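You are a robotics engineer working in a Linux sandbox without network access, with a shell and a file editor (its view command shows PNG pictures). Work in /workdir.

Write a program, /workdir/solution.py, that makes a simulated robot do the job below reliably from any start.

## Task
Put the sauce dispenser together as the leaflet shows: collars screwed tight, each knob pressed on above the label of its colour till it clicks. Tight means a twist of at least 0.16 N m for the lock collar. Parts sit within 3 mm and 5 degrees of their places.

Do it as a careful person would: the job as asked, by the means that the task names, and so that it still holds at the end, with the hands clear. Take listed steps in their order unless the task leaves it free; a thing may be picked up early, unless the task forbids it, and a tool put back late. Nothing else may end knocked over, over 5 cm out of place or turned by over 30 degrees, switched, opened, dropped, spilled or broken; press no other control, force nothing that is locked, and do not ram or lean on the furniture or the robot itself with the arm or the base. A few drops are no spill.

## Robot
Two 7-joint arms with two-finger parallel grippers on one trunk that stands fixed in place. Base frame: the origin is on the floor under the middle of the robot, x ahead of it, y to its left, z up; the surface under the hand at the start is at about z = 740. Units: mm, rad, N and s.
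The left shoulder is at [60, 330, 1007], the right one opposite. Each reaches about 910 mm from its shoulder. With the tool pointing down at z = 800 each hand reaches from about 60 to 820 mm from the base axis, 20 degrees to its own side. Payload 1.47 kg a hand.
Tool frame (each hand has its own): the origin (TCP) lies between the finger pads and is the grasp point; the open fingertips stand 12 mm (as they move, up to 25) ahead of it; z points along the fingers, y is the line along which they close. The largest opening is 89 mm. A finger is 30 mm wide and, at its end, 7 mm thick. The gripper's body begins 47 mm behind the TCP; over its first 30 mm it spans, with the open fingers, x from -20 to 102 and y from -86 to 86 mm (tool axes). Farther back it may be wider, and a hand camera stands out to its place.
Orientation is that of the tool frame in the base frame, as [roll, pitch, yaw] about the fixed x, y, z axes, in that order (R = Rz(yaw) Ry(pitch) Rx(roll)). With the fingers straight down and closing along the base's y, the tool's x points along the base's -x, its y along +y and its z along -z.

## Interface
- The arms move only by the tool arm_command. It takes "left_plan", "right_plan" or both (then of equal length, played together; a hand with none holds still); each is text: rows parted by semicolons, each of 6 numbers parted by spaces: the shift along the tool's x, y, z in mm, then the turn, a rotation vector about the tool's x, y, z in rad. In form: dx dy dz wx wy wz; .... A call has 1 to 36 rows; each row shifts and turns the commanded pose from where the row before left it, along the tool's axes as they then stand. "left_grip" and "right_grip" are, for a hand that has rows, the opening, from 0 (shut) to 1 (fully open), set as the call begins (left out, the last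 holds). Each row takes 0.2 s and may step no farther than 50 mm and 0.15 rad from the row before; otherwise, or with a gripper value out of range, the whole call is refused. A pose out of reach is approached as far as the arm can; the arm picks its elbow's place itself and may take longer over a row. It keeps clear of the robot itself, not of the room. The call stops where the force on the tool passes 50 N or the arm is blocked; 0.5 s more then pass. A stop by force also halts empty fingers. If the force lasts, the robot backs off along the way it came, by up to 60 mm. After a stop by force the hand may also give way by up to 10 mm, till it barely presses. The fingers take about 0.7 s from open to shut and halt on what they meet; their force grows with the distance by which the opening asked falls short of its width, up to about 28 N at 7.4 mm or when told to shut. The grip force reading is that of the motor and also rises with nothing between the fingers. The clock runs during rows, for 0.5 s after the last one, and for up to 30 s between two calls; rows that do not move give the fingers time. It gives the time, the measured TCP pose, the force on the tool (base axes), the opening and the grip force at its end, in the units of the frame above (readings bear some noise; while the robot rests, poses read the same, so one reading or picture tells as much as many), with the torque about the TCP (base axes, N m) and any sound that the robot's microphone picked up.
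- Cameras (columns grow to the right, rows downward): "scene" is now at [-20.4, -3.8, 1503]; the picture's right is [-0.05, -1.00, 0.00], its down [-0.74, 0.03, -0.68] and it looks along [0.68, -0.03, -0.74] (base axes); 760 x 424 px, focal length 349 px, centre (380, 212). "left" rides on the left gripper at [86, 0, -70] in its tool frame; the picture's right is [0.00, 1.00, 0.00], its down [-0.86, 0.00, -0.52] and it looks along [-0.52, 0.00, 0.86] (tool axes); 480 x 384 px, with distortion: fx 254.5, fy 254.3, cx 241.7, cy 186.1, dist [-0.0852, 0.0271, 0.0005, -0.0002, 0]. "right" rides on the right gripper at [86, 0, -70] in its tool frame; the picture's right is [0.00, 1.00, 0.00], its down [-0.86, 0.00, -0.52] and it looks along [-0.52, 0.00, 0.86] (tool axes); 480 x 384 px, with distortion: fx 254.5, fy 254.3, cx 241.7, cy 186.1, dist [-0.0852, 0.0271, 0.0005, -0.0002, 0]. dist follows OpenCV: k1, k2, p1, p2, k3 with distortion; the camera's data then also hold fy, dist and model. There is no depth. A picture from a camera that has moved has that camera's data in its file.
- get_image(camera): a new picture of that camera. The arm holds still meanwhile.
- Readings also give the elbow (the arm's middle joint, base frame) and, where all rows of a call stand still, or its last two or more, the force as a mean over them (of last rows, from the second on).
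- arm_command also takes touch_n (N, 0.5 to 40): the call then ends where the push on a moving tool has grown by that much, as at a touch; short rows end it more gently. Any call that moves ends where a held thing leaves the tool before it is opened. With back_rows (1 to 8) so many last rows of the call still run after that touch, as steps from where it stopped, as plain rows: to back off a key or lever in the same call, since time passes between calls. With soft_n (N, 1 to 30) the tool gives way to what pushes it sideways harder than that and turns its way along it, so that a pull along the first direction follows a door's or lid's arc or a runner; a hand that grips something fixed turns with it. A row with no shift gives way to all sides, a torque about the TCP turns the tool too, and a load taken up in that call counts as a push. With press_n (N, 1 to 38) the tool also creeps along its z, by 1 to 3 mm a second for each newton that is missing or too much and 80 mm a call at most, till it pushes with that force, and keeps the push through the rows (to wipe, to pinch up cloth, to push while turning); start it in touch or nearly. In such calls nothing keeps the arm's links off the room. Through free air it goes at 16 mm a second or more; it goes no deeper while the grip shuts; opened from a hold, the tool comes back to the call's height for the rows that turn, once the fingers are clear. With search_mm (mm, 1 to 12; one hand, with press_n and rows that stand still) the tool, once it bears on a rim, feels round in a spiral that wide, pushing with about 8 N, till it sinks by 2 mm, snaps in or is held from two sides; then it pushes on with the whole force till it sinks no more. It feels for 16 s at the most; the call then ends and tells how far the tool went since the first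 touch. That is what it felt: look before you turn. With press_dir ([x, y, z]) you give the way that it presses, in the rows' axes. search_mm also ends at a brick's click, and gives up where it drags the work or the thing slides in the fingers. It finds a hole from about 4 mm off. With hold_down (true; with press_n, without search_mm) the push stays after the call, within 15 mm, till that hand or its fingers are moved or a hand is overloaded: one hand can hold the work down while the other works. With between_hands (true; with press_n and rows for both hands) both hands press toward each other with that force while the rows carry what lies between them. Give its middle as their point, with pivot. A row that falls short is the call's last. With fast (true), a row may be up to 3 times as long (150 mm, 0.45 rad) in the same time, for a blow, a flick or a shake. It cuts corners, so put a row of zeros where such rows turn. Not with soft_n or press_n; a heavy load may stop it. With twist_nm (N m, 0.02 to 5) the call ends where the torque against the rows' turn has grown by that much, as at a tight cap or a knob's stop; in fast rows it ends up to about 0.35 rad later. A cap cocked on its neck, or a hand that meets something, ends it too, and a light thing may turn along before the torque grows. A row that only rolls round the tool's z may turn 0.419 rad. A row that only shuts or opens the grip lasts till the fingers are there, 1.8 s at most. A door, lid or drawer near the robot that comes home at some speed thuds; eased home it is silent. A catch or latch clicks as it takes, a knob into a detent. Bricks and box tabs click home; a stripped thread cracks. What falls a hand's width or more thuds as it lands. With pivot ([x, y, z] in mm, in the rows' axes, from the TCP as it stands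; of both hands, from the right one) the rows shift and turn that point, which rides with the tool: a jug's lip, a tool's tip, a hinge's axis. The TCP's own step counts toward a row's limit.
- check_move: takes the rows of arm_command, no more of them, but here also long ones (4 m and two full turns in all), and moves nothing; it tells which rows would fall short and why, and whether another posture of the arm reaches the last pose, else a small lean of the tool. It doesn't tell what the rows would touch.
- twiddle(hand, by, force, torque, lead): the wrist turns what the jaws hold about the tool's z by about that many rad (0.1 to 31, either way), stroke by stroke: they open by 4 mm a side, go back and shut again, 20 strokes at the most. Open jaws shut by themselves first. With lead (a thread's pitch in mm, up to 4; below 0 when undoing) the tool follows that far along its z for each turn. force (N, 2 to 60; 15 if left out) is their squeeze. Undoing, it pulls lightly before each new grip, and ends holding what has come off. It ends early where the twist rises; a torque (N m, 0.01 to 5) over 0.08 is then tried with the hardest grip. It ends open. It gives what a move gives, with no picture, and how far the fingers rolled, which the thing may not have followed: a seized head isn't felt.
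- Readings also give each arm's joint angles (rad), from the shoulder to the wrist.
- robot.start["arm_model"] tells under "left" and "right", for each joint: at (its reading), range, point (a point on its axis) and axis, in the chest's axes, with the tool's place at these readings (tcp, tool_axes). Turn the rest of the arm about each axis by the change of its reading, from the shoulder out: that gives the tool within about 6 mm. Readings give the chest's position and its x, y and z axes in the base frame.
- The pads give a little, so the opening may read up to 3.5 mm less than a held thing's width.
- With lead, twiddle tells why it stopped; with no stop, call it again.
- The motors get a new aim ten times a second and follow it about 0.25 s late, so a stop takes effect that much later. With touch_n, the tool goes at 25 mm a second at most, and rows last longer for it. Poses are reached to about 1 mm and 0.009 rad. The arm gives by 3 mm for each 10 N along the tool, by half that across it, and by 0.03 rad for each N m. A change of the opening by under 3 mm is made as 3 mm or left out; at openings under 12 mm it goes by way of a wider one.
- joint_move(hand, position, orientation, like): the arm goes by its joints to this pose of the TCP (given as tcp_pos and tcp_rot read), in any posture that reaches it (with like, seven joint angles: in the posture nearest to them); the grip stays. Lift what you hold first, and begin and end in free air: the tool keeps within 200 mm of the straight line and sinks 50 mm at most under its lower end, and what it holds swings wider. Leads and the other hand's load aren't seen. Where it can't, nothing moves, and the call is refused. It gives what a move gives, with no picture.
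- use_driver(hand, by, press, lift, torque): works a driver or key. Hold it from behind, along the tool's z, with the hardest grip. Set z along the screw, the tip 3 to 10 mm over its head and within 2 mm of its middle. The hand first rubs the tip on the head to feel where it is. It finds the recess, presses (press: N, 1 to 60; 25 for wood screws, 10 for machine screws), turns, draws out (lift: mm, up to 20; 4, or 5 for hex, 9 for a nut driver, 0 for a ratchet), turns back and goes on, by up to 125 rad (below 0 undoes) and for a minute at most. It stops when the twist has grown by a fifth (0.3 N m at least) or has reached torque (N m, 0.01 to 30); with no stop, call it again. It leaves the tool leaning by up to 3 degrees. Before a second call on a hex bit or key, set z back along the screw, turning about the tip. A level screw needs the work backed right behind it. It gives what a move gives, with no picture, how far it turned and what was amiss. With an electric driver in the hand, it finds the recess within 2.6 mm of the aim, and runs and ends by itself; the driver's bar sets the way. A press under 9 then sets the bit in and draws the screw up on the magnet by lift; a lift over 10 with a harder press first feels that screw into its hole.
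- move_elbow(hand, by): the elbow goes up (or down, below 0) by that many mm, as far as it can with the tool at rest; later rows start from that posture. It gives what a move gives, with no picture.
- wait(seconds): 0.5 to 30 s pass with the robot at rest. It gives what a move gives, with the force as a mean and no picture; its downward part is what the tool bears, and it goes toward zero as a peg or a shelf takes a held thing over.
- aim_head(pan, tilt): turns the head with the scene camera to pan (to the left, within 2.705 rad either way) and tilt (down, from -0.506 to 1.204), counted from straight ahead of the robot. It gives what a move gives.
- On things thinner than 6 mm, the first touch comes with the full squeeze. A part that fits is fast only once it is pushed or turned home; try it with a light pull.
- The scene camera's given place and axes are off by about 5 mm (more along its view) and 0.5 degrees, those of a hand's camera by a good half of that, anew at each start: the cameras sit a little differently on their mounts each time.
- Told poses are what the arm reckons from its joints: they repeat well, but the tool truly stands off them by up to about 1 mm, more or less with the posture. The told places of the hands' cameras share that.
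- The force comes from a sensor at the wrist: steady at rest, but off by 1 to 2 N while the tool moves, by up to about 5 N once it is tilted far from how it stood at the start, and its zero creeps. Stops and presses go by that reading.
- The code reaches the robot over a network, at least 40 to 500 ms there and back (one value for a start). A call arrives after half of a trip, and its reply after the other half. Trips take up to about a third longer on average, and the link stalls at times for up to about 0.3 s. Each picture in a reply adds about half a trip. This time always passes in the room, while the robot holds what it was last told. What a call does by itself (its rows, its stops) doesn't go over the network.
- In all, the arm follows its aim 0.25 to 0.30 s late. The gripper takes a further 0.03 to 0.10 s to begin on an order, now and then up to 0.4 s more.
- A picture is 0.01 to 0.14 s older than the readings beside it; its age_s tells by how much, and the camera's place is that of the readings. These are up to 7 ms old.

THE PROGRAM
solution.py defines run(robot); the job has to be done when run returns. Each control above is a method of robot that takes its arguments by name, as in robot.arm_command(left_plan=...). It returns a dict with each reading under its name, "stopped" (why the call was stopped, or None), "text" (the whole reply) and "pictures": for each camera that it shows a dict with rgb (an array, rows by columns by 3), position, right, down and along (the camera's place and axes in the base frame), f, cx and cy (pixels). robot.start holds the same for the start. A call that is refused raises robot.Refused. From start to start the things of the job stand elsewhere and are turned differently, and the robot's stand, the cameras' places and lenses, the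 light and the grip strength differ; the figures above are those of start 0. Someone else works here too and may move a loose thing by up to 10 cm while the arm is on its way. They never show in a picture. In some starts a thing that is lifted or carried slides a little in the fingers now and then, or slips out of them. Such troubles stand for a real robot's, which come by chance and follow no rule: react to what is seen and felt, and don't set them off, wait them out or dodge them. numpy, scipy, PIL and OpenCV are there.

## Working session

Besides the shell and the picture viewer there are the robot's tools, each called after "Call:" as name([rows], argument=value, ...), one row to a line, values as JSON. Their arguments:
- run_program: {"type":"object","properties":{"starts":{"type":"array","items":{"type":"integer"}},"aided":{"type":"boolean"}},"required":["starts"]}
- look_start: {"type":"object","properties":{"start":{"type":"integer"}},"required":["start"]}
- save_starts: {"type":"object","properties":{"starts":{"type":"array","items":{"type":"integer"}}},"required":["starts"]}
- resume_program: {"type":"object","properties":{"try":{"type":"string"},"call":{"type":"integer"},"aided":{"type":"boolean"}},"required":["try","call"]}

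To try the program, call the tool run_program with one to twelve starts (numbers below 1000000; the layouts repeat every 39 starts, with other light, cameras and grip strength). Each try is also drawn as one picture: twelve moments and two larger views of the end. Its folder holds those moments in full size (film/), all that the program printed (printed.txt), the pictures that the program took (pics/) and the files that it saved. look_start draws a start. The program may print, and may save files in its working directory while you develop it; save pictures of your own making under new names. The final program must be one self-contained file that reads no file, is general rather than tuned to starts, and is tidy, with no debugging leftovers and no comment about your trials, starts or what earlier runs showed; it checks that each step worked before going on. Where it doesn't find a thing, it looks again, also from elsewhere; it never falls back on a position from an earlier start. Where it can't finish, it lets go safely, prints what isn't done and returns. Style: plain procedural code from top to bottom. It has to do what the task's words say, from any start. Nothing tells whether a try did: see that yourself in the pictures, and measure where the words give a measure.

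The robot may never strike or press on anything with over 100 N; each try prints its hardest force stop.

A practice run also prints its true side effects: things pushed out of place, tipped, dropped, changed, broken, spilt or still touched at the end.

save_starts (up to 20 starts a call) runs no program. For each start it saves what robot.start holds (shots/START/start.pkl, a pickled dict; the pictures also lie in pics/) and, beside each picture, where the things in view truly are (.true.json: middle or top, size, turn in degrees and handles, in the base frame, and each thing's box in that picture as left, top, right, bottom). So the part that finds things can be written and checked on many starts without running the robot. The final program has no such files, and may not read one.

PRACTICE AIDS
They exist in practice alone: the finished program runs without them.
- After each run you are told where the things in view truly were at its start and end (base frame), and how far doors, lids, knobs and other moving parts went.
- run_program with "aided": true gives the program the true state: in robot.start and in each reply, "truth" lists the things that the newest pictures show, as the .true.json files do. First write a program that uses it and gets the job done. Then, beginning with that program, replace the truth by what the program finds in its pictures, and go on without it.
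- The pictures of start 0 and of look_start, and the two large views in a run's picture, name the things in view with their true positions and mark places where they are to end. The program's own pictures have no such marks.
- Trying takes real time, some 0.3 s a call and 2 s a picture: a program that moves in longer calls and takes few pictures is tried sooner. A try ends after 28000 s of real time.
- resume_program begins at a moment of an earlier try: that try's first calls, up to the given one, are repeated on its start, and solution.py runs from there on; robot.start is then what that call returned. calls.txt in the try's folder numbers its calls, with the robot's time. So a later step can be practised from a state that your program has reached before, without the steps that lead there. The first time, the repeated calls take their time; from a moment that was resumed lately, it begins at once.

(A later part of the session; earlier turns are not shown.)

```bash
cd /workdir; cat src/e_find.py
```

```text
# ---------------------------------------------------------------- finding things in many pictures

NOMINAL_MOUNT = motion([86, 0, -70, 0, -0.5435, 0]) @ frame((0, 0, 0), np.pi / 2)
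CELL = 2.0
AREA = (330, 900, -620, 620)
BODY_AREA = (400, 860, -300, 300)
# The heights at which a part is sought by its edges and by the look of its body: when it stands, and when it lies.
LEVELS = {"lid": ([12], None), "barrel": ([111], None), "ball": (None, 8), "spring": ([39], None),
          "plunger": ([11, 95], None), "collar": ([17], None), "knob": (None, 17)}
LYING_LEVELS = {"barrel": ([18, 37], None), "spring": (None, 12), "plunger": ([10], 13),
                "collar": (None, 22), "knob": (None, 17)}


def calibrate(views):
    """The camera's true place on the gripper, from where the fingers show in its views."""
    width = views[0]["width"]
    views = [make_view(view, np.eye(4), width, NOMINAL_MOUNT) for view in views]
    for view in views:
        view["clear"][:] = 1
    pose, quality = fit(finger_model(width), np.eye(4), views, [3, 3, 3, 0.004, 0.004, 0.004], span=20)
    return np.linalg.inv(pose) @ NOMINAL_MOUNT, quality


def grid(area, z):
    x, y = np.meshgrid(np.arange(area[0], area[1], CELL), np.arange(area[2], area[3], CELL), indexing="ij")
    return np.stack([x, y, np.full_like(x, z)], -1)


def view_weight(view, points):
    """How well a view shows points: best from straight above, not at all where they are hidden."""
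    return cv2.erode(shows(view, points).astype(np.uint8), None) * unit(view["eye"] - points)[..., 2] ** 4


def level_mean(views, images, points):
    """The mean of one image for each view, laid on the points of a level."""
    weights = [view_weight(view, points) for view in views]
    total = sum(weight * sample(image, project(view, points)) for view, image, weight in zip(views, images, weights))
    return (total / (sum(weights) + 0.15)).astype(np.float32)


def level_edges(views, points):
    """The mean edge direction, as a doubled angle, of the views laid on the points of a level."""
    edges, cover = 0j, 0.2
    for view in views:
        flat, weight = sample(view["smooth"], project(view, points)), view_weight(view, points)
        slope = cv2.Sobel(flat, -1, 0, 1, scale=0.125) + 1j * cv2.Sobel(flat, -1, 1, 0, scale=0.125)
        doubled = (slope ** 2).sum(-1)
        edges, cover = edges + weight * doubled / (np.abs(doubled) + 8.0 ** 2), cover + weight
    return edges / cover


def template(shape, pose, z):
    """The model's edges near one level as seen from above, as a filter for that level's edges."""
    edges = shape["edges"]
    points, tangents = place(pose, edges[:, :3]), edges[:, 3:6] @ pose[:3, :3].T
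    keep = (np.abs(points[:, 2] - z) < 6.5) & (np.abs(tangents[:, 2]) < 0.85)
    normal = 1j * (tangents[keep, 0] + 1j * tangents[keep, 1])
    spots, aside = points[keep, 0] + 1j * points[keep, 1], edges[keep, 6] * normal / np.abs(normal)
    spots = np.r_[spots + aside, spots - aside] / CELL
    size = int(np.abs(spots).max(initial=0)) + 2
    kernel = np.zeros((2 * size + 1, 2 * size + 1), complex)
    cells = np.round(spots.real).astype(int) + size, np.round(spots.imag).astype(int) + size
    np.add.at(kernel, cells, np.tile(normal ** 2, 2) / max(len(spots), 1))
    return kernel


def peaks(responses, area, poses, count):
    """The strongest local maxima of response maps, one map for each of some poses at the origin."""
    best, which = np.max(responses, 0), np.argmax(responses, 0)
    cells = np.argwhere((best == cv2.dilate(best, np.ones((9, 9), np.uint8))) & (best > 0.05))
    cells = cells[np.argsort(-best[tuple(cells.T)])[:count]]
    return [(frame((area[0] + CELL * i, area[2] + CELL * j, 0)) @ poses[which[i, j]], float(best[i, j]))
            for i, j in cells]


def edge_responses(shape, views, area, poses, levels):
    """How well a model matches the edges on some levels: one map for each of some poses at the origin."""
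    responses = np.zeros((len(poses),) + grid(area, 0).shape[:2], np.float32)
    for z in levels:
        edges = level_edges(views, grid(area, z))
        real, imag = blurred(edges.real, 0.6), blurred(edges.imag, 0.6)
        for response, pose in zip(responses, poses):
            kernel = template(shape, pose, z)
            response += cv2.filter2D(real, -1, kernel.real, borderType=cv2.BORDER_CONSTANT)
            response += cv2.filter2D(imag, -1, kernel.imag, borderType=cv2.BORDER_CONSTANT)
    return responses


def patch_responses(kind, views, area, poses, level, colour=None):
    """How much more a level looks like a part's body inside it than round it: one map for each of some poses."""
    cue = {"knob": lambda view: tint(view, colour), "ball": mottling, "spring": stripes}.get(kind, darkness)
    mean, responses = level_mean(views, [cue(view) for view in views], grid(area, level)), []
    for pose in poses:
        gap = distance_to(hull_of(kind)[:1], place(np.linalg.inv(pose), grid((-60, 61, -60, 61), level)))
        inside, around = gap < -1.5, (gap > 3) & (gap < 10)
        responses.append(cv2.filter2D(mean, -1, inside / inside.sum() - around / around.sum()))
    return np.array(responses)


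def mottling(view):
    """How much fine detail other than straight edges there is about each pixel, as on a mirror ball."""
    light = blurred(np.log(view["rgb"].mean(-1) + 30), 0.8)
    xx, yy, xy = (cv2.Sobel(light, -1, *order) for order in ((2, 0), (0, 2), (1, 1)))
    detail = blurred(np.abs(np.abs(xx + yy) / 2 - np.hypot((xx - yy) / 2, xy)), 1.2)
    return np.log(np.maximum(detail / np.median(detail), 1)) / 4


def stripes(view):
    """How much fine detail of any kind there is about each pixel, as on a spring's coils."""
    detail = blurred(np.abs(cv2.Laplacian(blurred(np.log(view["rgb"].mean(-1) + 30), 0.8), -1)), 1.5)
    return np.log(np.maximum(detail / np.median(detail), 1)) / 4


def darkness(view):
    light = np.log(view["smooth"].max(-1) + 10)
    return np.median(light) - light


def tint(view, colour):
    """How red or how yellow each pixel is, from 0 to about 0.7."""
    red, green, blue = np.moveaxis(view["smooth"], -1, 0)
    lead = red - green - np.abs(green - blue) if colour == "red" else green - blue - 0.7 * np.abs(red - green)
    return np.maximum(lead / (red + 25), 0)


def best_views(views, point, count=4):
    """The few views that see a point best."""
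    cross = point + np.array([[0, 0, 0], [12, 0, 0], [-12, 0, 0], [0, 12, 0], [0, -12, 0]])
    merit = [shows(view, cross).mean() / np.sum((view["eye"] - point) ** 2) for view in views]
    return [views[i] for i in np.argsort(merit)[::-1][:count] if merit[i] > 0]


def find_flat(shape, views, area, foot, level):
    """The best match of a big level outline that may be turned any way: its pose and quality."""
    poses = [frame((0, 0, foot), yaw) for yaw in np.arange(0, np.pi, 0.035)]
    found = [fit(shape, pose, views, [2, 2, 0.5, 0, 0, 0.02], span=4)
             for pose, _ in peaks(edge_responses(shape, views, area, poses, [foot + level]), area, poses, 2)]
    return best_of(found)


def spout_way(pose, views):
    """A lid's pose, or that pose turned half round, whichever shows the spout."""
    ways = [pose, pose @ frame((0, 0, 0), np.pi)]
    return max(ways, key=lambda way: fit(MODELS["spout"], way, views, [0.5, 0.5, 0.5, 0, 0, 0], span=3)[1])


def coloured_patches(image):
    """Where a white-balanced image is strongly coloured, with highlights filled in. The trays are a bluish grey."""
    plain = np.ptp(image, axis=-1) < np.where(image.argmax(-1) == 0, 0.2, 0.3) * image.max(-1)
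    plain = cv2.morphologyEx(plain.astype(np.uint8), cv2.MORPH_OPEN, np.ones((7, 7)))
    _, labels, stats, _ = cv2.connectedComponentsWithStats(plain)
    return ((labels == 0) | (stats[labels, cv2.CC_STAT_AREA] < 3000)).astype(np.float32)


def find_clutter(views):
    """For each cell of the table, how far off the nearest big coloured thing is: a tub or basket, not a part."""
    white = np.median([view["smooth"][::8, ::8] for view in views], axis=(0, 1, 2))
    coloured = [coloured_patches(view["smooth"] / white) for view in views]
    disc = cv2.getStructuringElement(cv2.MORPH_ELLIPSE, (27, 27))
    taken = 0
    for z, least in ((10, 1), (40, 2), (80, 2), (120, 2)):
        points = grid(AREA, TABLE + z)
        seen = [shows(view, points) for view in views]
        votes = sum(ok * sample(image, project(view, points)) for view, image, ok in zip(views, coloured, seen))
        solid = ((sum(seen) >= least) & (votes > 0.8 * sum(seen))).astype(np.uint8)
        taken = taken | cv2.morphologyEx(cv2.morphologyEx(solid, cv2.MORPH_CLOSE, None), cv2.MORPH_OPEN, disc)
    return CELL * cv2.distanceTransform(1 - taken, cv2.DIST_L2, 5)


def clutter_gap(points):
    cells = (points[..., 1::-1] - (AREA[2], AREA[0])) / CELL
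    return sample(JOB["clutter"], np.clip(cells, 0, np.array(JOB["clutter"].shape[::-1]) - 1))


def read_labels(views, body):
    """The body's pose with its labels on its -y side, the x of each colour's well, and how plain that was."""
    tints = {colour: [tint(view, colour) for view in views] for colour in ("red", "yellow")}
    readings = []
    for turn in (0, np.pi):
        pose = body @ frame((0, 0, 0), turn)
        for red_x in (-60, 60):
            wells, seen = {"red": red_x, "yellow": -red_x}, []
            for colour, x in wells.items():
                points = place(pose, box_points((x - 36, x + 36, -69, -69, 32, 58), 4))
                facing = [unit(view["eye"] - points) @ -pose[:3, 1] for view in views]
                weights = [shows(view, points) * np.maximum(f - 0.1, 0) for view, f in zip(views, facing)]
                total = sum(weight @ sample(image, project(view, points))
                            for view, image, weight in zip(views, tints[colour], weights))
                seen.append(total / (np.sum(weights) + 5))
            readings.append((sum(seen), pose, wells))
    readings.sort(key=lambda reading: -reading[0])
    return readings[0][1], readings[0][2], readings[0][0] - readings[1][0]


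def holder_pose(hand, kind):
    inward, ahead = HOLDERS[kind][:2]
    return JOB["things"][hand, "tray"] @ frame((SIDE[hand] * inward, ahead, 0))


def station():
    """The frame midway between the trays, with x toward the leaflet behind them."""
    return frame(np.mean([JOB["things"][hand, "tray"][:3, 3] for hand in SIDE], 0))


def hull_of(kind):
    return HULLS.get(kind, MODELS[kind]["solids"])


def middle_of(kind, pose):
    return place(pose, (0, 0, PARTS[kind]["height"] / 2))


def floor_under(point):
    """The height of what a part would rest on at a point: the table, a tray or the dispenser."""
    def over(key, size):
        return (np.abs(place(np.linalg.inv(JOB["things"][key]), point)[:2]) < size).all()

    if over(("", "body"), (120, 70)):
        return TABLE + (92 if all((hand, "lid") in JOB["done"] for hand in SIDE) else 88)
    return TABLE + TRAY_FLOOR * any(over((hand, "tray"), (107, 137)) for hand in SIDE)


def is_free(point, own):
    """Whether a part could rest here, with all other things where they are."""
    low = np.array([[point[0], point[1], floor_under(point) + 6]])
    for key, pose in JOB["things"].items():
        solids = MODELS["lid"]["solids"] if key[1] == "lid" else hull_of(key[1])
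        if key != own and key[1] != "tray" and distance_to(solids, place(np.linalg.inv(pose), low))[0] < 4:
            return False
    for hand in SIDE:
        for kind in {"barrel", "plunger"} - {own[1]}:
            if np.linalg.norm(point[:2] - holder_pose(hand, kind)[:2, 3]) < HOLDERS[kind][2] + 3:
                return False
    return clutter_gap(low)[0] > 3 and place(np.linalg.inv(station()), low)[0, 0] < 160


def resting(kind, lie, floor, yaw=0.0):
    """The pose of a part that rests on a floor with its middle over the origin."""
    tilt, foot = lie
    return frame((0, 0, floor + foot), yaw) @ motion([-PARTS[kind]["height"] / 2 * np.sin(tilt), 0, 0, 0, tilt, 0])


def rough_poses(key, lie, floor, views, area):
    """Where a part may rest on a floor in some way, by the views laid on one level or two, each with a merit."""
    kind, lying = key[1], lie != UPRIGHT
    yaws = np.arange(0, 2 * np.pi, np.pi / 24) if lying else np.arange(0, np.pi, 0.035) if kind == "lid" else [0]
    poses = [resting(kind, lie, floor, yaw) for yaw in yaws]
    edge_levels, patch_level = (LYING_LEVELS if lying else LEVELS)[kind]
    responses = []
    if edge_levels:
        responses.append(edge_responses(MODELS[kind], views, area, poses, np.add(edge_levels, floor)))
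    if patch_level:
        responses.append(patch_responses(kind, views, area, poses, floor + patch_level, JOB["colour"][key[0]]))
    found = peaks(np.prod(np.maximum(responses, 0), 0) ** (1 / len(responses)), area, poses, 60)
    steps = [floor_under(middle_of(kind, pose)) - floor for pose, _ in found]
    return [(raised(pose, step), merit) for (pose, merit), step in zip(found, steps)
            if abs(step) < 5 and merit > (0.2 if patch_level else 0) and is_free(middle_of(kind, pose), key)]


def ball_candidates(hand, found):
    """A tray's corners and rings look mottled too; the ball's own ring is tried after any clear find."""
    lookalikes = [(holder_pose(h, "ball")[:2, 3], HOLDERS["ball"][2] + 3) for h in SIDE]
    lookalikes += [(corner[:2], 5) for h in SIDE
                   for corner in place(JOB["things"][h, "tray"], box_points((-103.5, 103.5, -133, 133, 0, 0)))]
    found = [(pose, merit) for pose, merit in found
             if all(np.linalg.norm(pose[:2, 3] - spot) > radius for spot, radius in lookalikes)]
    return found + [(holder_pose(hand, "ball") @ frame((0, 0, TRAY_FLOOR + 2)), 0.44)]


def fit_resting(kind, pose, views, span, askew=False):
    """Match a part that rests on a floor, or that may also rest askew on something."""
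    lying = is_lying(pose)
    turn = 0.08 if lying else {"lid": 0.02, "barrel": 0.12}.get(kind, 0)
    tilt = 8 / PARTS[kind]["height"] ** 1.2 if askew else 0
    shape = MODELS["coils" if kind == "spring" and tilt_of(pose) > 0.4 else kind]
    return fit(shape, pose, views, [2, 2, 4 if askew else 0.4, tilt, tilt, turn], span,
               pivot=frame(middle_of(kind, pose)))


def flange_turns(kind, pose):
    """A pose and, for a barrel, those with its square flange turned in the other ways."""
    return [pose @ frame((0, 0, 0), turn) for turn in np.arange(6 if kind == "barrel" else 1) * np.pi / 12]


def best_of(matches):
    return max(matches, key=lambda match: match[1], default=(None, 0.0))


def refined(kind, start, merit, views, fallen):
    """The best match near a rough pose, which leaves open which way round the part is, and its merit."""
    middle, lying = middle_of(kind, start), is_lying(start)
    near = best_views(views, middle)
    if kind == "ball" or not near:
        return start, merit + 0.13 if near else 0.0
    starts = [start, frame(middle, np.pi) @ frame(-middle) @ start] if lying else flange_turns(kind, start)
    pose, quality = best_of(fit_resting(kind, start, near, 4) for start in starts)
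    if fallen and quality > 0.2:
        askew = fit_resting(kind, pose, near, 6, askew=True)
        pose, quality = askew if askew[1] > quality + 0.08 else (pose, quality)
    if lying and kind in ("spring", "plunger"):
        # Their outlines are faint when they lie, so the look of their bodies counts too.
        quality = np.sqrt(quality * merit)
    return spout_way(pose, near) if kind == "lid" else pose, quality


def around(point, reach):
    return point[0] - reach, point[0] + reach, point[1] - reach, point[1] + reach


def mouth_is_open(hand, views):
    """Whether the whole mouth of the barrel in a hand's well shows, with nothing lying on it."""
    return fit(MODELS["mouth"], JOB["things"][hand, "barrel"], views, [1, 1, 0.4, 0.003, 0.003, 0], span=8)[1] > 0.63


def wedged(kind, mouth, views):
    """The best match of a long part that has fallen on a round opening and sticks in it aslant."""
    shape = MODELS[{"plunger": "stem", "spring": "coils"}.get(kind, kind)]
    near = best_views(views, mouth + (0, 0, PARTS[kind]["height"] / 2), 3)
    if len(near) < 2:
        return None, 0.0
    spread = [3, 3, 4, 0.08, 0.08, 0.1 * (kind == "barrel")]
    found = [fit(shape, frame(mouth, way) @ motion([0, 0, 0, 0, tilt, 0]), near, spread, span=10)
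             for tilt in (0.25, 0.5, 0.75) for way in np.arange(0, 2 * np.pi, 0.2 / tilt)]
    for count in (4, 2):
        found = [fit(shape, start, near, spread, span=10) for pose, _ in sorted(found, key=lambda m: -m[1])[:count]
                 for start in flange_turns(kind, pose)]
    pose, quality = best_of(found)
    return pose, quality * (np.linalg.norm(pose[:3, 3] - mouth) < 14)


def leaning(kind, views, area, floor):
    """Matches of a lid or a long part that touches a floor with one end and leans on something with the other."""
    shape, found = MODELS[kind], []
    for tilt, spin in LEANS[kind]:
        tipped = motion([0, 0, 0, 0, tilt, 0]) @ frame((0, 0, 0), spin)
        heights = place(tipped, shape["edges"][:, :3])[:, 2]
        poses = [frame((0, 0, floor - heights.min()), yaw) @ tipped for yaw in np.arange(0, 2 * np.pi, 0.12)]
        responses = edge_responses(shape, views, area, poses, floor + np.arange(6, np.ptp(heights), 12))
        for pose, _ in peaks(responses, area, poses, 3):
            pivot = frame(middle_of(kind, pose))
            near = best_views(views, pivot[:3, 3])
            if len(near) > 1:
                for span in (12, 6):
                    pose, quality = best_of(fit(shape, start, near, [3, 3, 4, 0.08, 0.08, 0.05], span, pivot=pivot)
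                                            for start in flange_turns(kind, pose)[::2])
                found.append((spout_way(pose, near) if kind == "lid" else pose, quality))
    return [match for match in found if match[1] > (0.35 if kind == "plunger" else 0.45) and not is_standing(match[0])]


def promise(key, match):
    """The merit of a match, lessened for each time that the part was sought there before."""
    pose, merit = match
    misses = sum(np.linalg.norm((middle_of(key[1], pose) - spot)[:2]) < 10 for spot in JOB["sought"][key])
    return merit * 0.6 ** misses


def candidates(key, views, area, fallen=False):
    """The likely poses of a loose part, best first."""
    hand, kind = key
    floors, found = [TABLE + 2, floor_under(JOB["things"]["", "body"][:3, 3])], []
    for floor in floors if fallen else floors[:1]:
        for lie in (UPRIGHT, ON_SIDE[kind]) if fallen and kind in ON_SIDE else [UPRIGHT]:
            rough = rough_poses(key, lie, floor, views, area)[:{"lid": 2, "ball": 60}.get(kind, 7)]
            found += [refined(kind, pose, merit, views, fallen) for pose, merit in rough]
    found = ball_candidates(hand, found) if kind == "ball" else found
    found = [(pose, merit) for pose, merit in found if merit > 0.33 and is_free(middle_of(kind, pose), key)]
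    if fallen and kind in ("barrel", "spring", "plunger"):
        mouths = [gate_pose(hand, GATES[kind][0])[:3, 3]]
        mouths += [place(holder_pose(hand, kind), (0, 0, HOLDERS[kind][3]))] if kind in HOLDERS else []
        least = 0.33 if kind == "spring" and not mouth_is_open(hand, best_views(views, mouths[0], 1)) else 0.45
        found += [match for match in (wedged(kind, mouth, views) for mouth in mouths) if match[1] > least]
    if fallen and kind in LEANS and max((promise(key, match) for match in found), default=0) < 0.5:
        for floor in (TABLE + 2, TABLE + 35, TABLE + 65) if kind == "lid" else floors:
            found += leaning(kind, views, BODY_AREA if area == AREA else area, floor)
    return [pose for pose, _ in sorted(found, key=lambda match: -promise(key, match))]


def right_way_up(kind, pose, view, views):
    """A standing part's pose, or that pose turned over if a close view shows the part's underside."""
    if kind not in UPSIDE_DOWN or tilt_of(pose) > 1:
        return pose
    turned = pose @ motion([0, 0, UPSIDE_DOWN[kind][1], np.pi, 0, 0])
    if fit(UNDERSIDES[kind], turned, [view], [1, 1, 0.3, 0, 0, 0], span=3)[1] < 0.4:
        return pose
    middle = middle_of(kind, pose)
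    turned = frame(middle * (1, 1, 0)) @ resting(kind, UPSIDE_DOWN[kind], floor_under(middle))
    return refined(kind, turned, 0, views, True)[0]


def knob_colours(views):
    """Which hand's side each knob lies on."""
    where, poses = {}, [frame((0, 0, TABLE + 2))]
    for colour in ("red", "yellow"):
        found = peaks(patch_responses("knob", views, AREA, poses, TABLE + 19, colour), AREA, poses, 8)
        spots = [pose[:3, 3] for pose, merit in found
                 if merit > 0.2 and floor_under(pose[:3, 3]) < TABLE + 10 and is_free(pose[:3, 3], ("", "knob"))]
        where[colour] = spots[0][1] if spots else station()[1, 3]
    return dict(zip(SIDE, sorted(where, key=where.get, reverse=True)))


def find_everything(views):
    """Fill in where the dispenser, the trays and the parts are. Returns whether dispenser and trays were found."""
    things, both = JOB["things"], views["left"] + views["right"]
    things.clear()
    JOB["clutter"] = find_clutter(both)
    body, quality = find_flat(MODELS["body"], both, BODY_AREA, TABLE, 88)
    if quality < 0.3:
        return False
    things["", "body"] = frame((body[0, 3], body[1, 3], TABLE), yaw_of(body))
    for hand, side in SIDE.items():
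        area = AREA[:2] + tuple(sorted((body[1, 3], AREA[3] * side)))
        tray, quality = find_flat(MODELS["tray"], views[hand], area, TABLE, 9)
        if quality < 0.25:
            return False
        things[hand, "tray"] = frame((tray[0, 3], tray[1, 3], TABLE), wrap(yaw_of(tray) + np.pi / 2, np.pi) - np.pi / 2)
    JOB["colour"] = knob_colours(both)
    for kind in ("lid", "barrel", "knob", "collar", "spring", "plunger", "ball"):
        for hand, side in SIDE.items():
            area = AREA[:2] + tuple(sorted((station()[1, 3] - 20 * side, AREA[3] * side)))
            for pose in candidates((hand, kind), views[hand], area)[:1]:
                things[hand, kind] = pose
    return True
```

```bash
cd /workdir; sed -n 1,440p src/g_task.py
```

```text
# ---------------------------------------------------------------- looking round

# Where the left hand's camera goes to see the table: x, y, heading and lean. The right one mirrors it.
SURVEY = ((570, 130, 0, 0.45), (540, 390, 0, 0.45), (740, 390, 0, 0.45),
          (640, 400, 1.4, 0.15), (760, 130, 0, 0.4), (620, 85, -1.4, 0.1))


def survey_pose(hand, stop, nearer=0):
    x, y, heading, lean = stop
    return camera_pose((x - nearer, y * SIDE[hand], 1070), heading * SIDE[hand], lean)


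def survey(hands, nearer=0):
    """Views of the whole table, taken by hands that are already high above it."""
    views = {hand: [] for hand in hands}
    for stop in SURVEY:
        ends = {hand: (hand, tool_of(hand), survey_pose(hand, stop, nearer)) for hand in hands}
        count = max(row_count(*ends[hand], 46) for hand in hands)
        command("arm_command", **{hand + "_grip": 1.0 for hand in hands},
                **{hand + "_plan": plan_text(rows_between(*ends[hand], count)) for hand in hands})
        for hand in hands:
            views[hand].append(look(hand))
    return views


def take_stock():
    """Both hands look over the table; the same pictures calibrate their cameras. Returns all their views."""
    for hand in SIDE:
        if not take_posture(hand, survey_pose(hand, SURVEY[0]), [0.5, -0.2, -0.1, 2.3, -0.4, 0.6, 0.7]):
            move(hand, survey_pose(hand, SURVEY[0]))
    views = {hand: [] for hand in SIDE}
    for nearer in (0, 50, 100):
        qualities = []
        for hand, new in survey(SIDE, nearer).items():
            JOB["mount"][hand], quality = calibrate(views[hand] + new)
            views[hand] = [make_view(v, v["tool"], v["width"], JOB["mount"][hand]) for v in views[hand] + new]
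            qualities.append(quality)
        if min(qualities) > 0.5 and find_everything(views):
            return views["left"] + views["right"]
    raise Trouble("the dispenser and its trays are not to be seen")


def look_down_from(hand, point, heights, leans=(0.4, 0.54, 0.2, 0.0)):
    """A view with the camera straight over a point, from the first pose that is clear and in reach, or None."""
    opening = None if hand in JOB["held"] else 89
    things, points = near_to(obstacles(), point, 260), load_points(hand, opening or reading(hand, "width"))
    for z in heights:
        for lean in leans:
            for turn in (0, 0.6, -0.6, 1.2, -1.2):
                pose = camera_pose((point[0], point[1], z), bearing(hand, point) + turn, lean)
                if spare_reach(hand, pose) > 8 and clearance(place(pose, points), things) > 15:
                    travel(hand, pose, opening=opening)
                    return look(hand)
    return None


def close_view(hand, point):
    """A close view from straight above by a hand, else by the other one; None if neither gets there."""
    for looker in (hand, OTHER[hand]):
        view = look_down_from(looker, point, range(int(point[2]) + 160, 1100, 30))
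        if view is not None:
            return view
    return None


def look_at_well(hand, aside):
    """A view of a hand's well from over all that may stand there, some way toward the shoulder; or None."""
    centre = well_pose(hand)[:3, 3]
    point = centre + aside * unit((shoulder(hand) - centre) * (1, 1, 0))
    return look_down_from(hand, point, (1070, 1090), leans=(0.54, 0.4))


def measure_loose(kind, pose, view):
    """The pose of a loose part from a close view of where it is thought to be, or None."""
    if view is None:
        return None
    if kind == "ball":
        area, poses = around(pose[:3, 3], 40), [frame((0, 0, pose[2, 3]))]
        found = peaks(patch_responses(kind, [view], area, poses, pose[2, 3] + 8), area, poses, 4)
        found = [at for at, merit in found if merit > 0.175 and np.linalg.norm((at - pose)[:2, 3]) < 8]
        return fit_resting(kind, found[0], [view], 5)[0] if found else None
    starts = [pose] if is_lying(pose) else flange_turns(kind, pose)
    pose, quality = best_of(fit_resting(kind, start, [view], 10) for start in starts)
    needed = {"spring": 0.25, "plunger": 0.25, "barrel": 0.4}.get(kind, 0.5) if is_lying(pose) else 0.31
    return pose if quality > needed else None


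def inspect(key, spot, views):
    """How a part rests near a spot, by a close view together with those at hand; None if it is not there."""
    kind, view = key[1], close_view(key[0], spot)
    if view is not None:
        for pose in candidates(key, views + [view], around(spot, 110), fallen=True):
            if np.linalg.norm((middle_of(kind, pose) - spot)[:2]) < 25:
                pose = measure_loose(kind, pose, view)
                return None if pose is None else right_way_up(kind, pose, view, views + [view])
    return None


def search_for(key):
    """Look over the table for a part, with the other hand too if need be. Returns whether it was found."""
    hand = key[0]
    views = [view for view in (look_at_well(hand, 0), look_at_well(hand, 75)) if view is not None]
    for looker, nearer in ((hand, 0), (OTHER[hand], 0), (hand, 80)):
        travel(looker, survey_pose(looker, SURVEY[0], nearer), opening=89)
        views += survey([looker], nearer)[looker]
        for guess in candidates(key, views, AREA, fallen=True)[:3]:
            JOB["sought"][key].append(middle_of(key[1], guess))
            pose = inspect(key, JOB["sought"][key][-1], views)
            if pose is not None:
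                JOB["things"][key] = pose
                return True
    return False


def find_labels(views):
    """Read which well is whose, with a look at each long side if the views at hand do not show it."""
    body = JOB["things"]["", "body"]
    pose, wells, plain = read_labels(views, body)
    for side in sorted((-1, 1), key=lambda side: place(body, (0, side, 0))[0]):
        for out in (200, 170, 140):
            if plain < 0.25:
                point = place(body, (0, side * out, 0))
                view = look_down_from("left" if point[1] > 0 else "right", point, [1040], leans=[0.54])
                views = views + [view] * (view is not None)
                pose, wells, plain = read_labels(views, body)
    if plain < 0.12:
        raise Trouble("the labels could not be read")
    JOB["things"]["", "body"] = pose
    JOB["well"] = {hand: wells[JOB["colour"][hand]] for hand in SIDE}


# ---------------------------------------------------------------- the dispenser's body

def well_pose(hand, body=None):
    return (JOB["things"]["", "body"] if body is None else body) @ frame((JOB["well"][hand], 0, 0))


def body_model():
    """The dispenser's outline from above, with the lids that are on it."""
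    edges = MODELS["body"]["edges"]
    for hand, x in JOB["well"].items():
        if (hand, "lid") in JOB["done"]:
            lid = MODELS["lid"]["edges"] + (x, 0, PARTS["lid"]["seat"], 0, 0, 0, 0)
            edges = np.vstack([edges[edges[:, 0] * x < 0], lid])
    return model([edges], MODELS["body"]["solids"])


def measure_body(hand):
    """Look at the dispenser from over a hand's well; if it has been moved, so has all that is on it."""
    things, shape = JOB["things"], body_model()
    for heights in ([1030, 1060, 1090], [1090, 1060], [1060]):
        body, view = things["", "body"], look_down_from(hand, well_pose(hand)[:3, 3], heights)
        if view is None:
            break
        pose, quality = fit(shape, body, [view], [4, 4, 0.4, 0, 0, 0.03], span=12)
        if quality < 0.4:
            pose, quality = find_flat(shape, [view], BODY_AREA, TABLE, 88)
            if quality < 0.3:
                continue
            pose = pose @ frame((0, 0, 0), np.pi * (pose[:3, 0] @ body[:3, 0] < 0))
        moved = np.linalg.norm((pose - body)[:2, 3])
        things["", "body"] = pose
        for key in things.keys() & JOB["done"] if moved > 4 else ():
            things[key] = at_height(pose, body[2, 3]) @ np.linalg.inv(body) @ things[key]
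        if moved < 30:
            JOB["overhead"][hand] = view
            return
    raise Trouble("the dispenser is not to be seen")


def out_of_reach(body):
    """By how much the wells and spouts lie too far from the arms that serve them."""
    return max(np.linalg.norm((place(well_pose(hand, body), spot) - shoulder(hand))[:2]) - limit
               for hand in SIDE for spot, limit in (((0, 0, 0), 662), ((0, -58, 0), 690)))


def plan_slide():
    """The shortest clear slide of the dispenser that brings both wells within reach."""
    body = JOB["things"]["", "body"]
    edge = place(body, rectangle(-121, 121, -71, 71, 5, 0, 0, 6)[:, :3])
    things = near_to(obstacles(skip=[("", "body")]), body[:3, 3], 400)
    parts = [(hull_of(key[1]), pose) for key, pose in JOB["things"].items() if key[1] in STEPS]
    needed = min(clearance(edge, things) - 1.5, 8)
    shifts = [np.array([x, y, 0]) for x in range(0, -241, -6) for y in range(-120, 121, 6)]
    best, best_cost = None, np.inf
    for shift in sorted((s for s in shifts if out_of_reach(frame(s) @ body) < -3), key=np.linalg.norm):
        if np.linalg.norm(shift) > best_cost:
            break
        cost = np.linalg.norm(shift) + 2 * max(30 - clearance(edge + shift, parts), 0)
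        swept = np.vstack([edge + shift * share for share in np.linspace(0, 1, 16)])
        if cost < best_cost and clearance(swept, things) > needed:
            best, best_cost = shift, cost
    if best is None:
        raise Trouble("there is no room to bring the dispenser within reach")
    return best


def slide_body(hand):
    """Take the dispenser by the wall between its wells and draw it nearer."""
    body, shift = JOB["things"]["", "body"], plan_slide()
    holds = [body @ tool_pose((0, y, 84), heading, lean) for lean in (0, 0.2, 0.4, 0.55)
             for y in (0, -25, 25, -45, 45) for heading in (np.pi / 2, -np.pi / 2)]
    holds = [hold for hold in holds if spare_reach(hand, raised(hold, 45)) > 8 and abs(twist_of(hand, hold)) < 2.2]
    if not holds:
        raise Trouble("the dispenser is out of reach")
    travel(hand, raised(holds[0], 45), opening=34)
    if not feel_down(hand, 45, force=6) and 3 < grip(hand, 0) < 16:
        goal = tool_of(hand)[:3, 3] + shift
        play(hand, shift_rows(hand, shift, 8))
        # The arm gives under the drag: pull on by as much, then take the strain off again.
        lag = np.clip(goal - tool_of(hand)[:3, 3], -15, 15) * (1, 1, 0)
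        play(hand, shift_rows(hand, lag, 4) + [np.zeros(6)] + shift_rows(hand, -lag, 4))
        JOB["things"]["", "body"] = frame((shift + tool_of(hand)[:3, 3] - goal) * (1, 1, 0)) @ body
    grip(hand, 34)
    lift(hand, 45)


def bring_body_within_reach():
    if out_of_reach(JOB["things"]["", "body"]) < 6:
        return
    hand = min(SIDE, key=lambda side: np.linalg.norm(JOB["things"]["", "body"][:3, 3] - shoulder(side)))
    for _ in range(5):
        measure_body(hand)
        if out_of_reach(JOB["things"]["", "body"]) < 6:
            return
        slide_body(hand)
    raise Trouble("the dispenser could not be brought within reach")


# ---------------------------------------------------------------- picking up

def hover_height(kind):
    """How far over its grip the hand stops for a last look at a part."""
    return max(PARTS[kind]["height"] - PARTS[kind]["tips"][0] + 20, 40)


def tightness(gap):
    """The cost of passing something at a distance. The models are a little large, so a graze is not ruled out."""
    return 0.5 * max(10 - gap, 0) ** 2 + 25 * max(2 - gap, 0) + 100 * (gap < 0) if gap > -3 else np.inf


def has_fallen(kind, pose):
    """Whether a part is tipped too far for its usual grip."""
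    return kind in FALLEN_GRIPS and tilt_of(pose) > 1


def holds_on(kind, pose):
    """Ways for the tool to meet a part, with their costs: the part's axis is z, and the camera is on its +x side."""
    part, tilt, holds = PARTS[kind], tilt_of(pose), []
    if not has_fallen(kind, pose):
        leans, heights, depths = (0, 0.2, -0.2, 0.38, -0.38, 0.55), np.add(part["tips"], 8), [8]
        offsets = {"lid": [0], "ball": (0, 5, -5, 9, -9), "collar": (0, 6, -6), "knob": (0, 6, -6)}.get(kind, (0, 5, -5))
    else:
        # The hand comes in aslant, so that it can turn the part by a quarter and still stay off the table.
        # Where there is no room for that, it comes from above and first takes the part out into the open.
        leans = [way * (tilt - slant) for way in (1, -1) for slant in (0.38, 0.5, 0.65, 0.8, 0.95, 1.1, 0, -0.3)]
        heights, depths, offsets = FALLEN_GRIPS[kind], (9, 5, 3), (0, 6, -6, 11, -11)
    for lean in leans:
        for rank, height in enumerate(heights):
            for depth in depths:
                holds += [(3 * rank + abs(offset) + depths[0] - depth,
                           tool_pose((0, 0, height), 0, lean) @ frame((-offset, 0, depth - fingertip(part["width"]))))
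                          for offset in offsets]
    return holds


def grasp_options(hand, kind, pose):
    """Ways to grip a part, cheapest first, as cost, tool pose and by how much the jaws open wider than the part."""
    spot, spins = (0, 0, 0), bearing(hand, pose[:3, 3]) - yaw_of(pose) + np.arange(-17, 18) * 0.18
    if kind == "lid":
        spot, spins = (0, -58.5, 0), (np.pi / 2, -np.pi / 2)
    elif is_lying(pose):
        spins = np.add.outer((0, np.pi), (0, 0.2, -0.2, 0.4, -0.4, 0.65, -0.65)).ravel()
    options = []
    for cost, hold in holds_on(kind, pose):
        if has_fallen(kind, pose):
            leans = [lean for lie, lean in ways_to_rest(kind, np.linalg.inv(hold)) if lie[0] < tilt_of(pose) - 1]
            cost += 80 * max(abs(leans[0]) - 1.0, 0) if leans else 100
        for spin in spins:
            tool = pose @ frame(spot, spin) @ hold
            slant = np.pi - tilt_of(tool)
            if slant < 1.2 and spare_reach(hand, raised(tool, hover_height(kind))) > 6:
                twist = abs(twist_of(hand, tool))
                total = cost + 40 * slant + 40 * abs(tool[2, 1]) + 1.5 * twist + 10 * max(twist - 2.2, 0)
                options += [(total, tool, 17), (total + 5, tool, 9)] * int(twist < MOST_TWIST)
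    return sorted(options, key=lambda option: option[0])


def plan_grasp(hand, key):
    """The grip with the most room that a hand can get on a part, as cost, tool pose and opening; or None."""
    kind, pose = key[1], JOB["things"][key]
    middle, above = middle_of(kind, pose), hover_height(kind)
    loose = [other for other in JOB["things"] if other[1] in STEPS[2:] and other not in JOB["done"] + [key]]
    small = near_to([(hull_of(other[1]), JOB["things"][other]) for other in loose], middle, 200)
    things = near_to(obstacles(skip=loose + [key]), middle, 200 if is_standing(pose) else 380)
    things = [(solids, at) for solids, at in things if kind != "ball" or np.linalg.norm((at - pose)[:2, 3]) > 4]
    if kind == "barrel" and not is_standing(pose):
        things.append((MODELS[kind]["solids"][1:], pose))
    own, floor = MODELS[kind]["solids"] or HULLS[kind], min(floor_under(middle), TABLE + TRAY_FLOOR)
    grips, ranked = {spare: hand_points(PARTS[kind]["width"] + spare) for spare in (0, 9, 17)}, []
    for cost, tool, spare in grasp_options(hand, kind, pose):
        if len(ranked) >= 8 and cost > ranked[7][0]:
            break
        points = place(tool, np.vstack([grips[0], grips[spare]]))
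        if points[:, 2].min() < floor + 0.5 or gap_to([(own, pose)], points) < -1.5:
            continue
        if gap_to([(own, raised(pose, -rise)) for rise in (8, 16)], place(tool, grips[spare])) < 0:
            continue
        if kind == "lid":
            cost += 100 * (abs(twist_of(hand, well_pose(key[0]) @ np.linalg.inv(pose) @ tool)) > MOST_TWIST)
        sight = np.linspace(middle, place(raised(tool, above), NOMINAL_MOUNT[:3, 3]), 12)[2:]
        # Small parts would give way and the clutter is only roughly known, so neither rules a grip out.
        gaps = clutter_gaps(points)
        cost += tightness(min(gap_to(things, points), max(gap_to(small, points), -2)))
        cost += 10 * (clearance(sight, things + small) < 8)
        cost += tightness(gaps.min() + 0.01) + 0.3 * (gaps == 0).sum()
        # One like a grip that has failed comes last.
        cost += sum(60 * (tool[:3, 1] @ failed[:3, 1]) ** 8 + 20 * (tool[:3, 2] @ failed[:3, 2]) ** 40
                    for failed in JOB["failed_grips"][key])
        if cost < np.inf:
            ranked = sorted(ranked + [(cost, tool, PARTS[kind]["width"] + spare)], key=lambda option: option[0])
    for cost, tool, opening in ranked[:8]:
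        make_way(hand)
        if in_reach(hand, route(hand, raised(tool, above), opening) + [tool]):
            return cost, tool, opening
    return None


def give_up_place(key, why):
    del JOB["things"][key]
    raise Trouble(why % key[1])


def measure_from_above(key):
    kind, pose = key[1], JOB["things"][key]
    JOB["things"][key] = pose = measure_loose(kind, pose, close_view(key[0], middle_of(kind, pose)))
    if pose is None:
        give_up_place(key, "the %s is not where it was")


def reach_for(key):
    """Bring an open hand over a part and measure the part anew. Returns the hand, its grip's pose and its opening."""
    kind, things = key[1], JOB["things"]
    # Seen from the side, a spring's coils leave its middle in doubt.
    overhead = kind == "spring" or not is_standing(things[key])
    if overhead:
        measure_from_above(key)
    hand, grasp = key[0], plan_grasp(key[0], key)
    if grasp is None or grasp[0] > 220:
        other = plan_grasp(OTHER[hand], key)
        if other is not None and (grasp is None or other[0] + 60 < grasp[0]):
            hand, grasp = OTHER[hand], other
    if grasp is None:
        give_up_place(key, "there is no room to grip the %s")
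    (_, tool, opening), before, above = grasp, things[key], hover_height(kind)
    try:
        travel(hand, raised(tool, above), opening=opening)
    except Trouble:
        JOB["failed_grips"][key].append(tool)
        raise
    if is_standing(before):
        pose = measure_loose(kind, before, look(hand))
        if pose is None:
            measure_from_above(key)
            travel(hand, raised(tool, above), opening=opening)
        elif not overhead or np.linalg.norm((pose - before)[:3, 3]) > 3.5:
            things[key] = pose
    change = things[key] @ np.linalg.inv(before) if kind == "lid" else frame((things[key] - before)[:3, 3])
    return hand, change @ tool, opening


def pick_up(key):
    """Lift a part with its own hand or, where that cannot get at it, with the other. Returns the hand."""
    kind = key[1]
    hand, tool, opening = reach_for(key)
    move(hand, raised(tool, hover_height(kind) - 1))
    feel_down(hand, tool_of(hand)[2, 3] - tool[2, 3], force=5)
    reached = tool_of(hand)
    if reached[2, 3] > tool[2, 3] + 3 or abs(grip(hand, 0) - PARTS[kind]["width"]) > 3.5:
        grip(hand, opening)
        move(hand, raised(tool, hover_height(kind)))
        JOB["failed_grips"][key].append(tool)
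        give_up_place(key, "the jaws did not close on the %s")
    pose = JOB["things"].pop(key)
    held = np.linalg.inv(tool) @ pose
    held[:3, 3] = place(np.linalg.inv(reached), pose[:3, 3]) * (1, 0, 1)
    JOB["held"][hand] = {"key": key, "kind": kind, "pose": held}
    lift(hand, 35, pace=15)
    return hand


def let_go(hand, play_room, rise):
    pose = held_pose(hand)
    key = part_leaves(hand)
    JOB["things"][key] = pose
    grip(hand, PARTS[key[1]]["width"] + play_room)
    if rise:
        lift(hand, rise)


def ways_to_rest(kind, held):
    """The ways in which a held part can be laid on a floor, upright first, each with the tool's lean for it."""
    ways, points = [], hand_points(PARTS[kind]["width"] + 24)
    tipped = np.arctan2(held[0, 2], -held[2, 2])
    for lie in [UPRIGHT] + [lies[kind] for lies in (ON_SIDE, UPSIDE_DOWN) if kind in lies]:
        for lean in sorted({wrap(tipped - lie[0]), wrap(tipped + lie[0])}, key=abs):
            tool = tool_pose((0, 0, 0), 0, lean)
            if abs(lean) < 1.25 and place(tool, points)[:, 2].min() - (tool @ held)[2, 3] + lie[1] > -3:
                ways.append((lie, lean))
    return ways


def free_spots(key, things):
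    """Places on the table or a tray with room round them, in easy reach of the hand that needs the part."""
    spots, room = [], 64 if key[1] == "lid" else 42
    for spot in box_points((400, 720, -450, 450, 0, 0), 20):
        spot[2] = floor_under(spot)
        reach = spare_reach(key[0], tool_pose(spot + (0, 0, 150), 0))
        if spot[2] < TABLE + 10 and 30 < reach < 350 and clearance(spot[None] + (0, 0, 5), things) > room:
            spots.append(spot)
    return spots


def plan_set_down(hand):
    """A tool pose that rests the held part on a free spot, as near upright as the grip allows, and how it rests."""
    key, kind, held = (JOB["held"][hand][name] for name in ("key", "kind", "pose"))
    things, gripper, part = obstacles(), hand_points(PARTS[kind]["width"] + 24), place(held, part_points(kind))
    spots, now = free_spots(key, things), tool_of(hand)
    for lie, lean in ways_to_rest(kind, held):
        options, checks = [], 0
        for spot in spots:
            for twist in np.arange(-6, 7) * 0.4:
                tool = tool_pose((0, 0, 0), bearing(hand, spot) + twist, lean)
                tool[:3, 3] = spot + (0, 0, lie[1]) - (tool @ held)[:3, 3]
                if 15 < spare_reach(hand, raised(tool, 40)) < 380:
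                    # A part that is laid on its side should point to the open side of the table.
                    cost = np.linalg.norm((tool - now)[:2, 3]) + 60 * abs(twist) + 250 * (tool @ held)[0, 2]
                    options.append((cost, tool))
```

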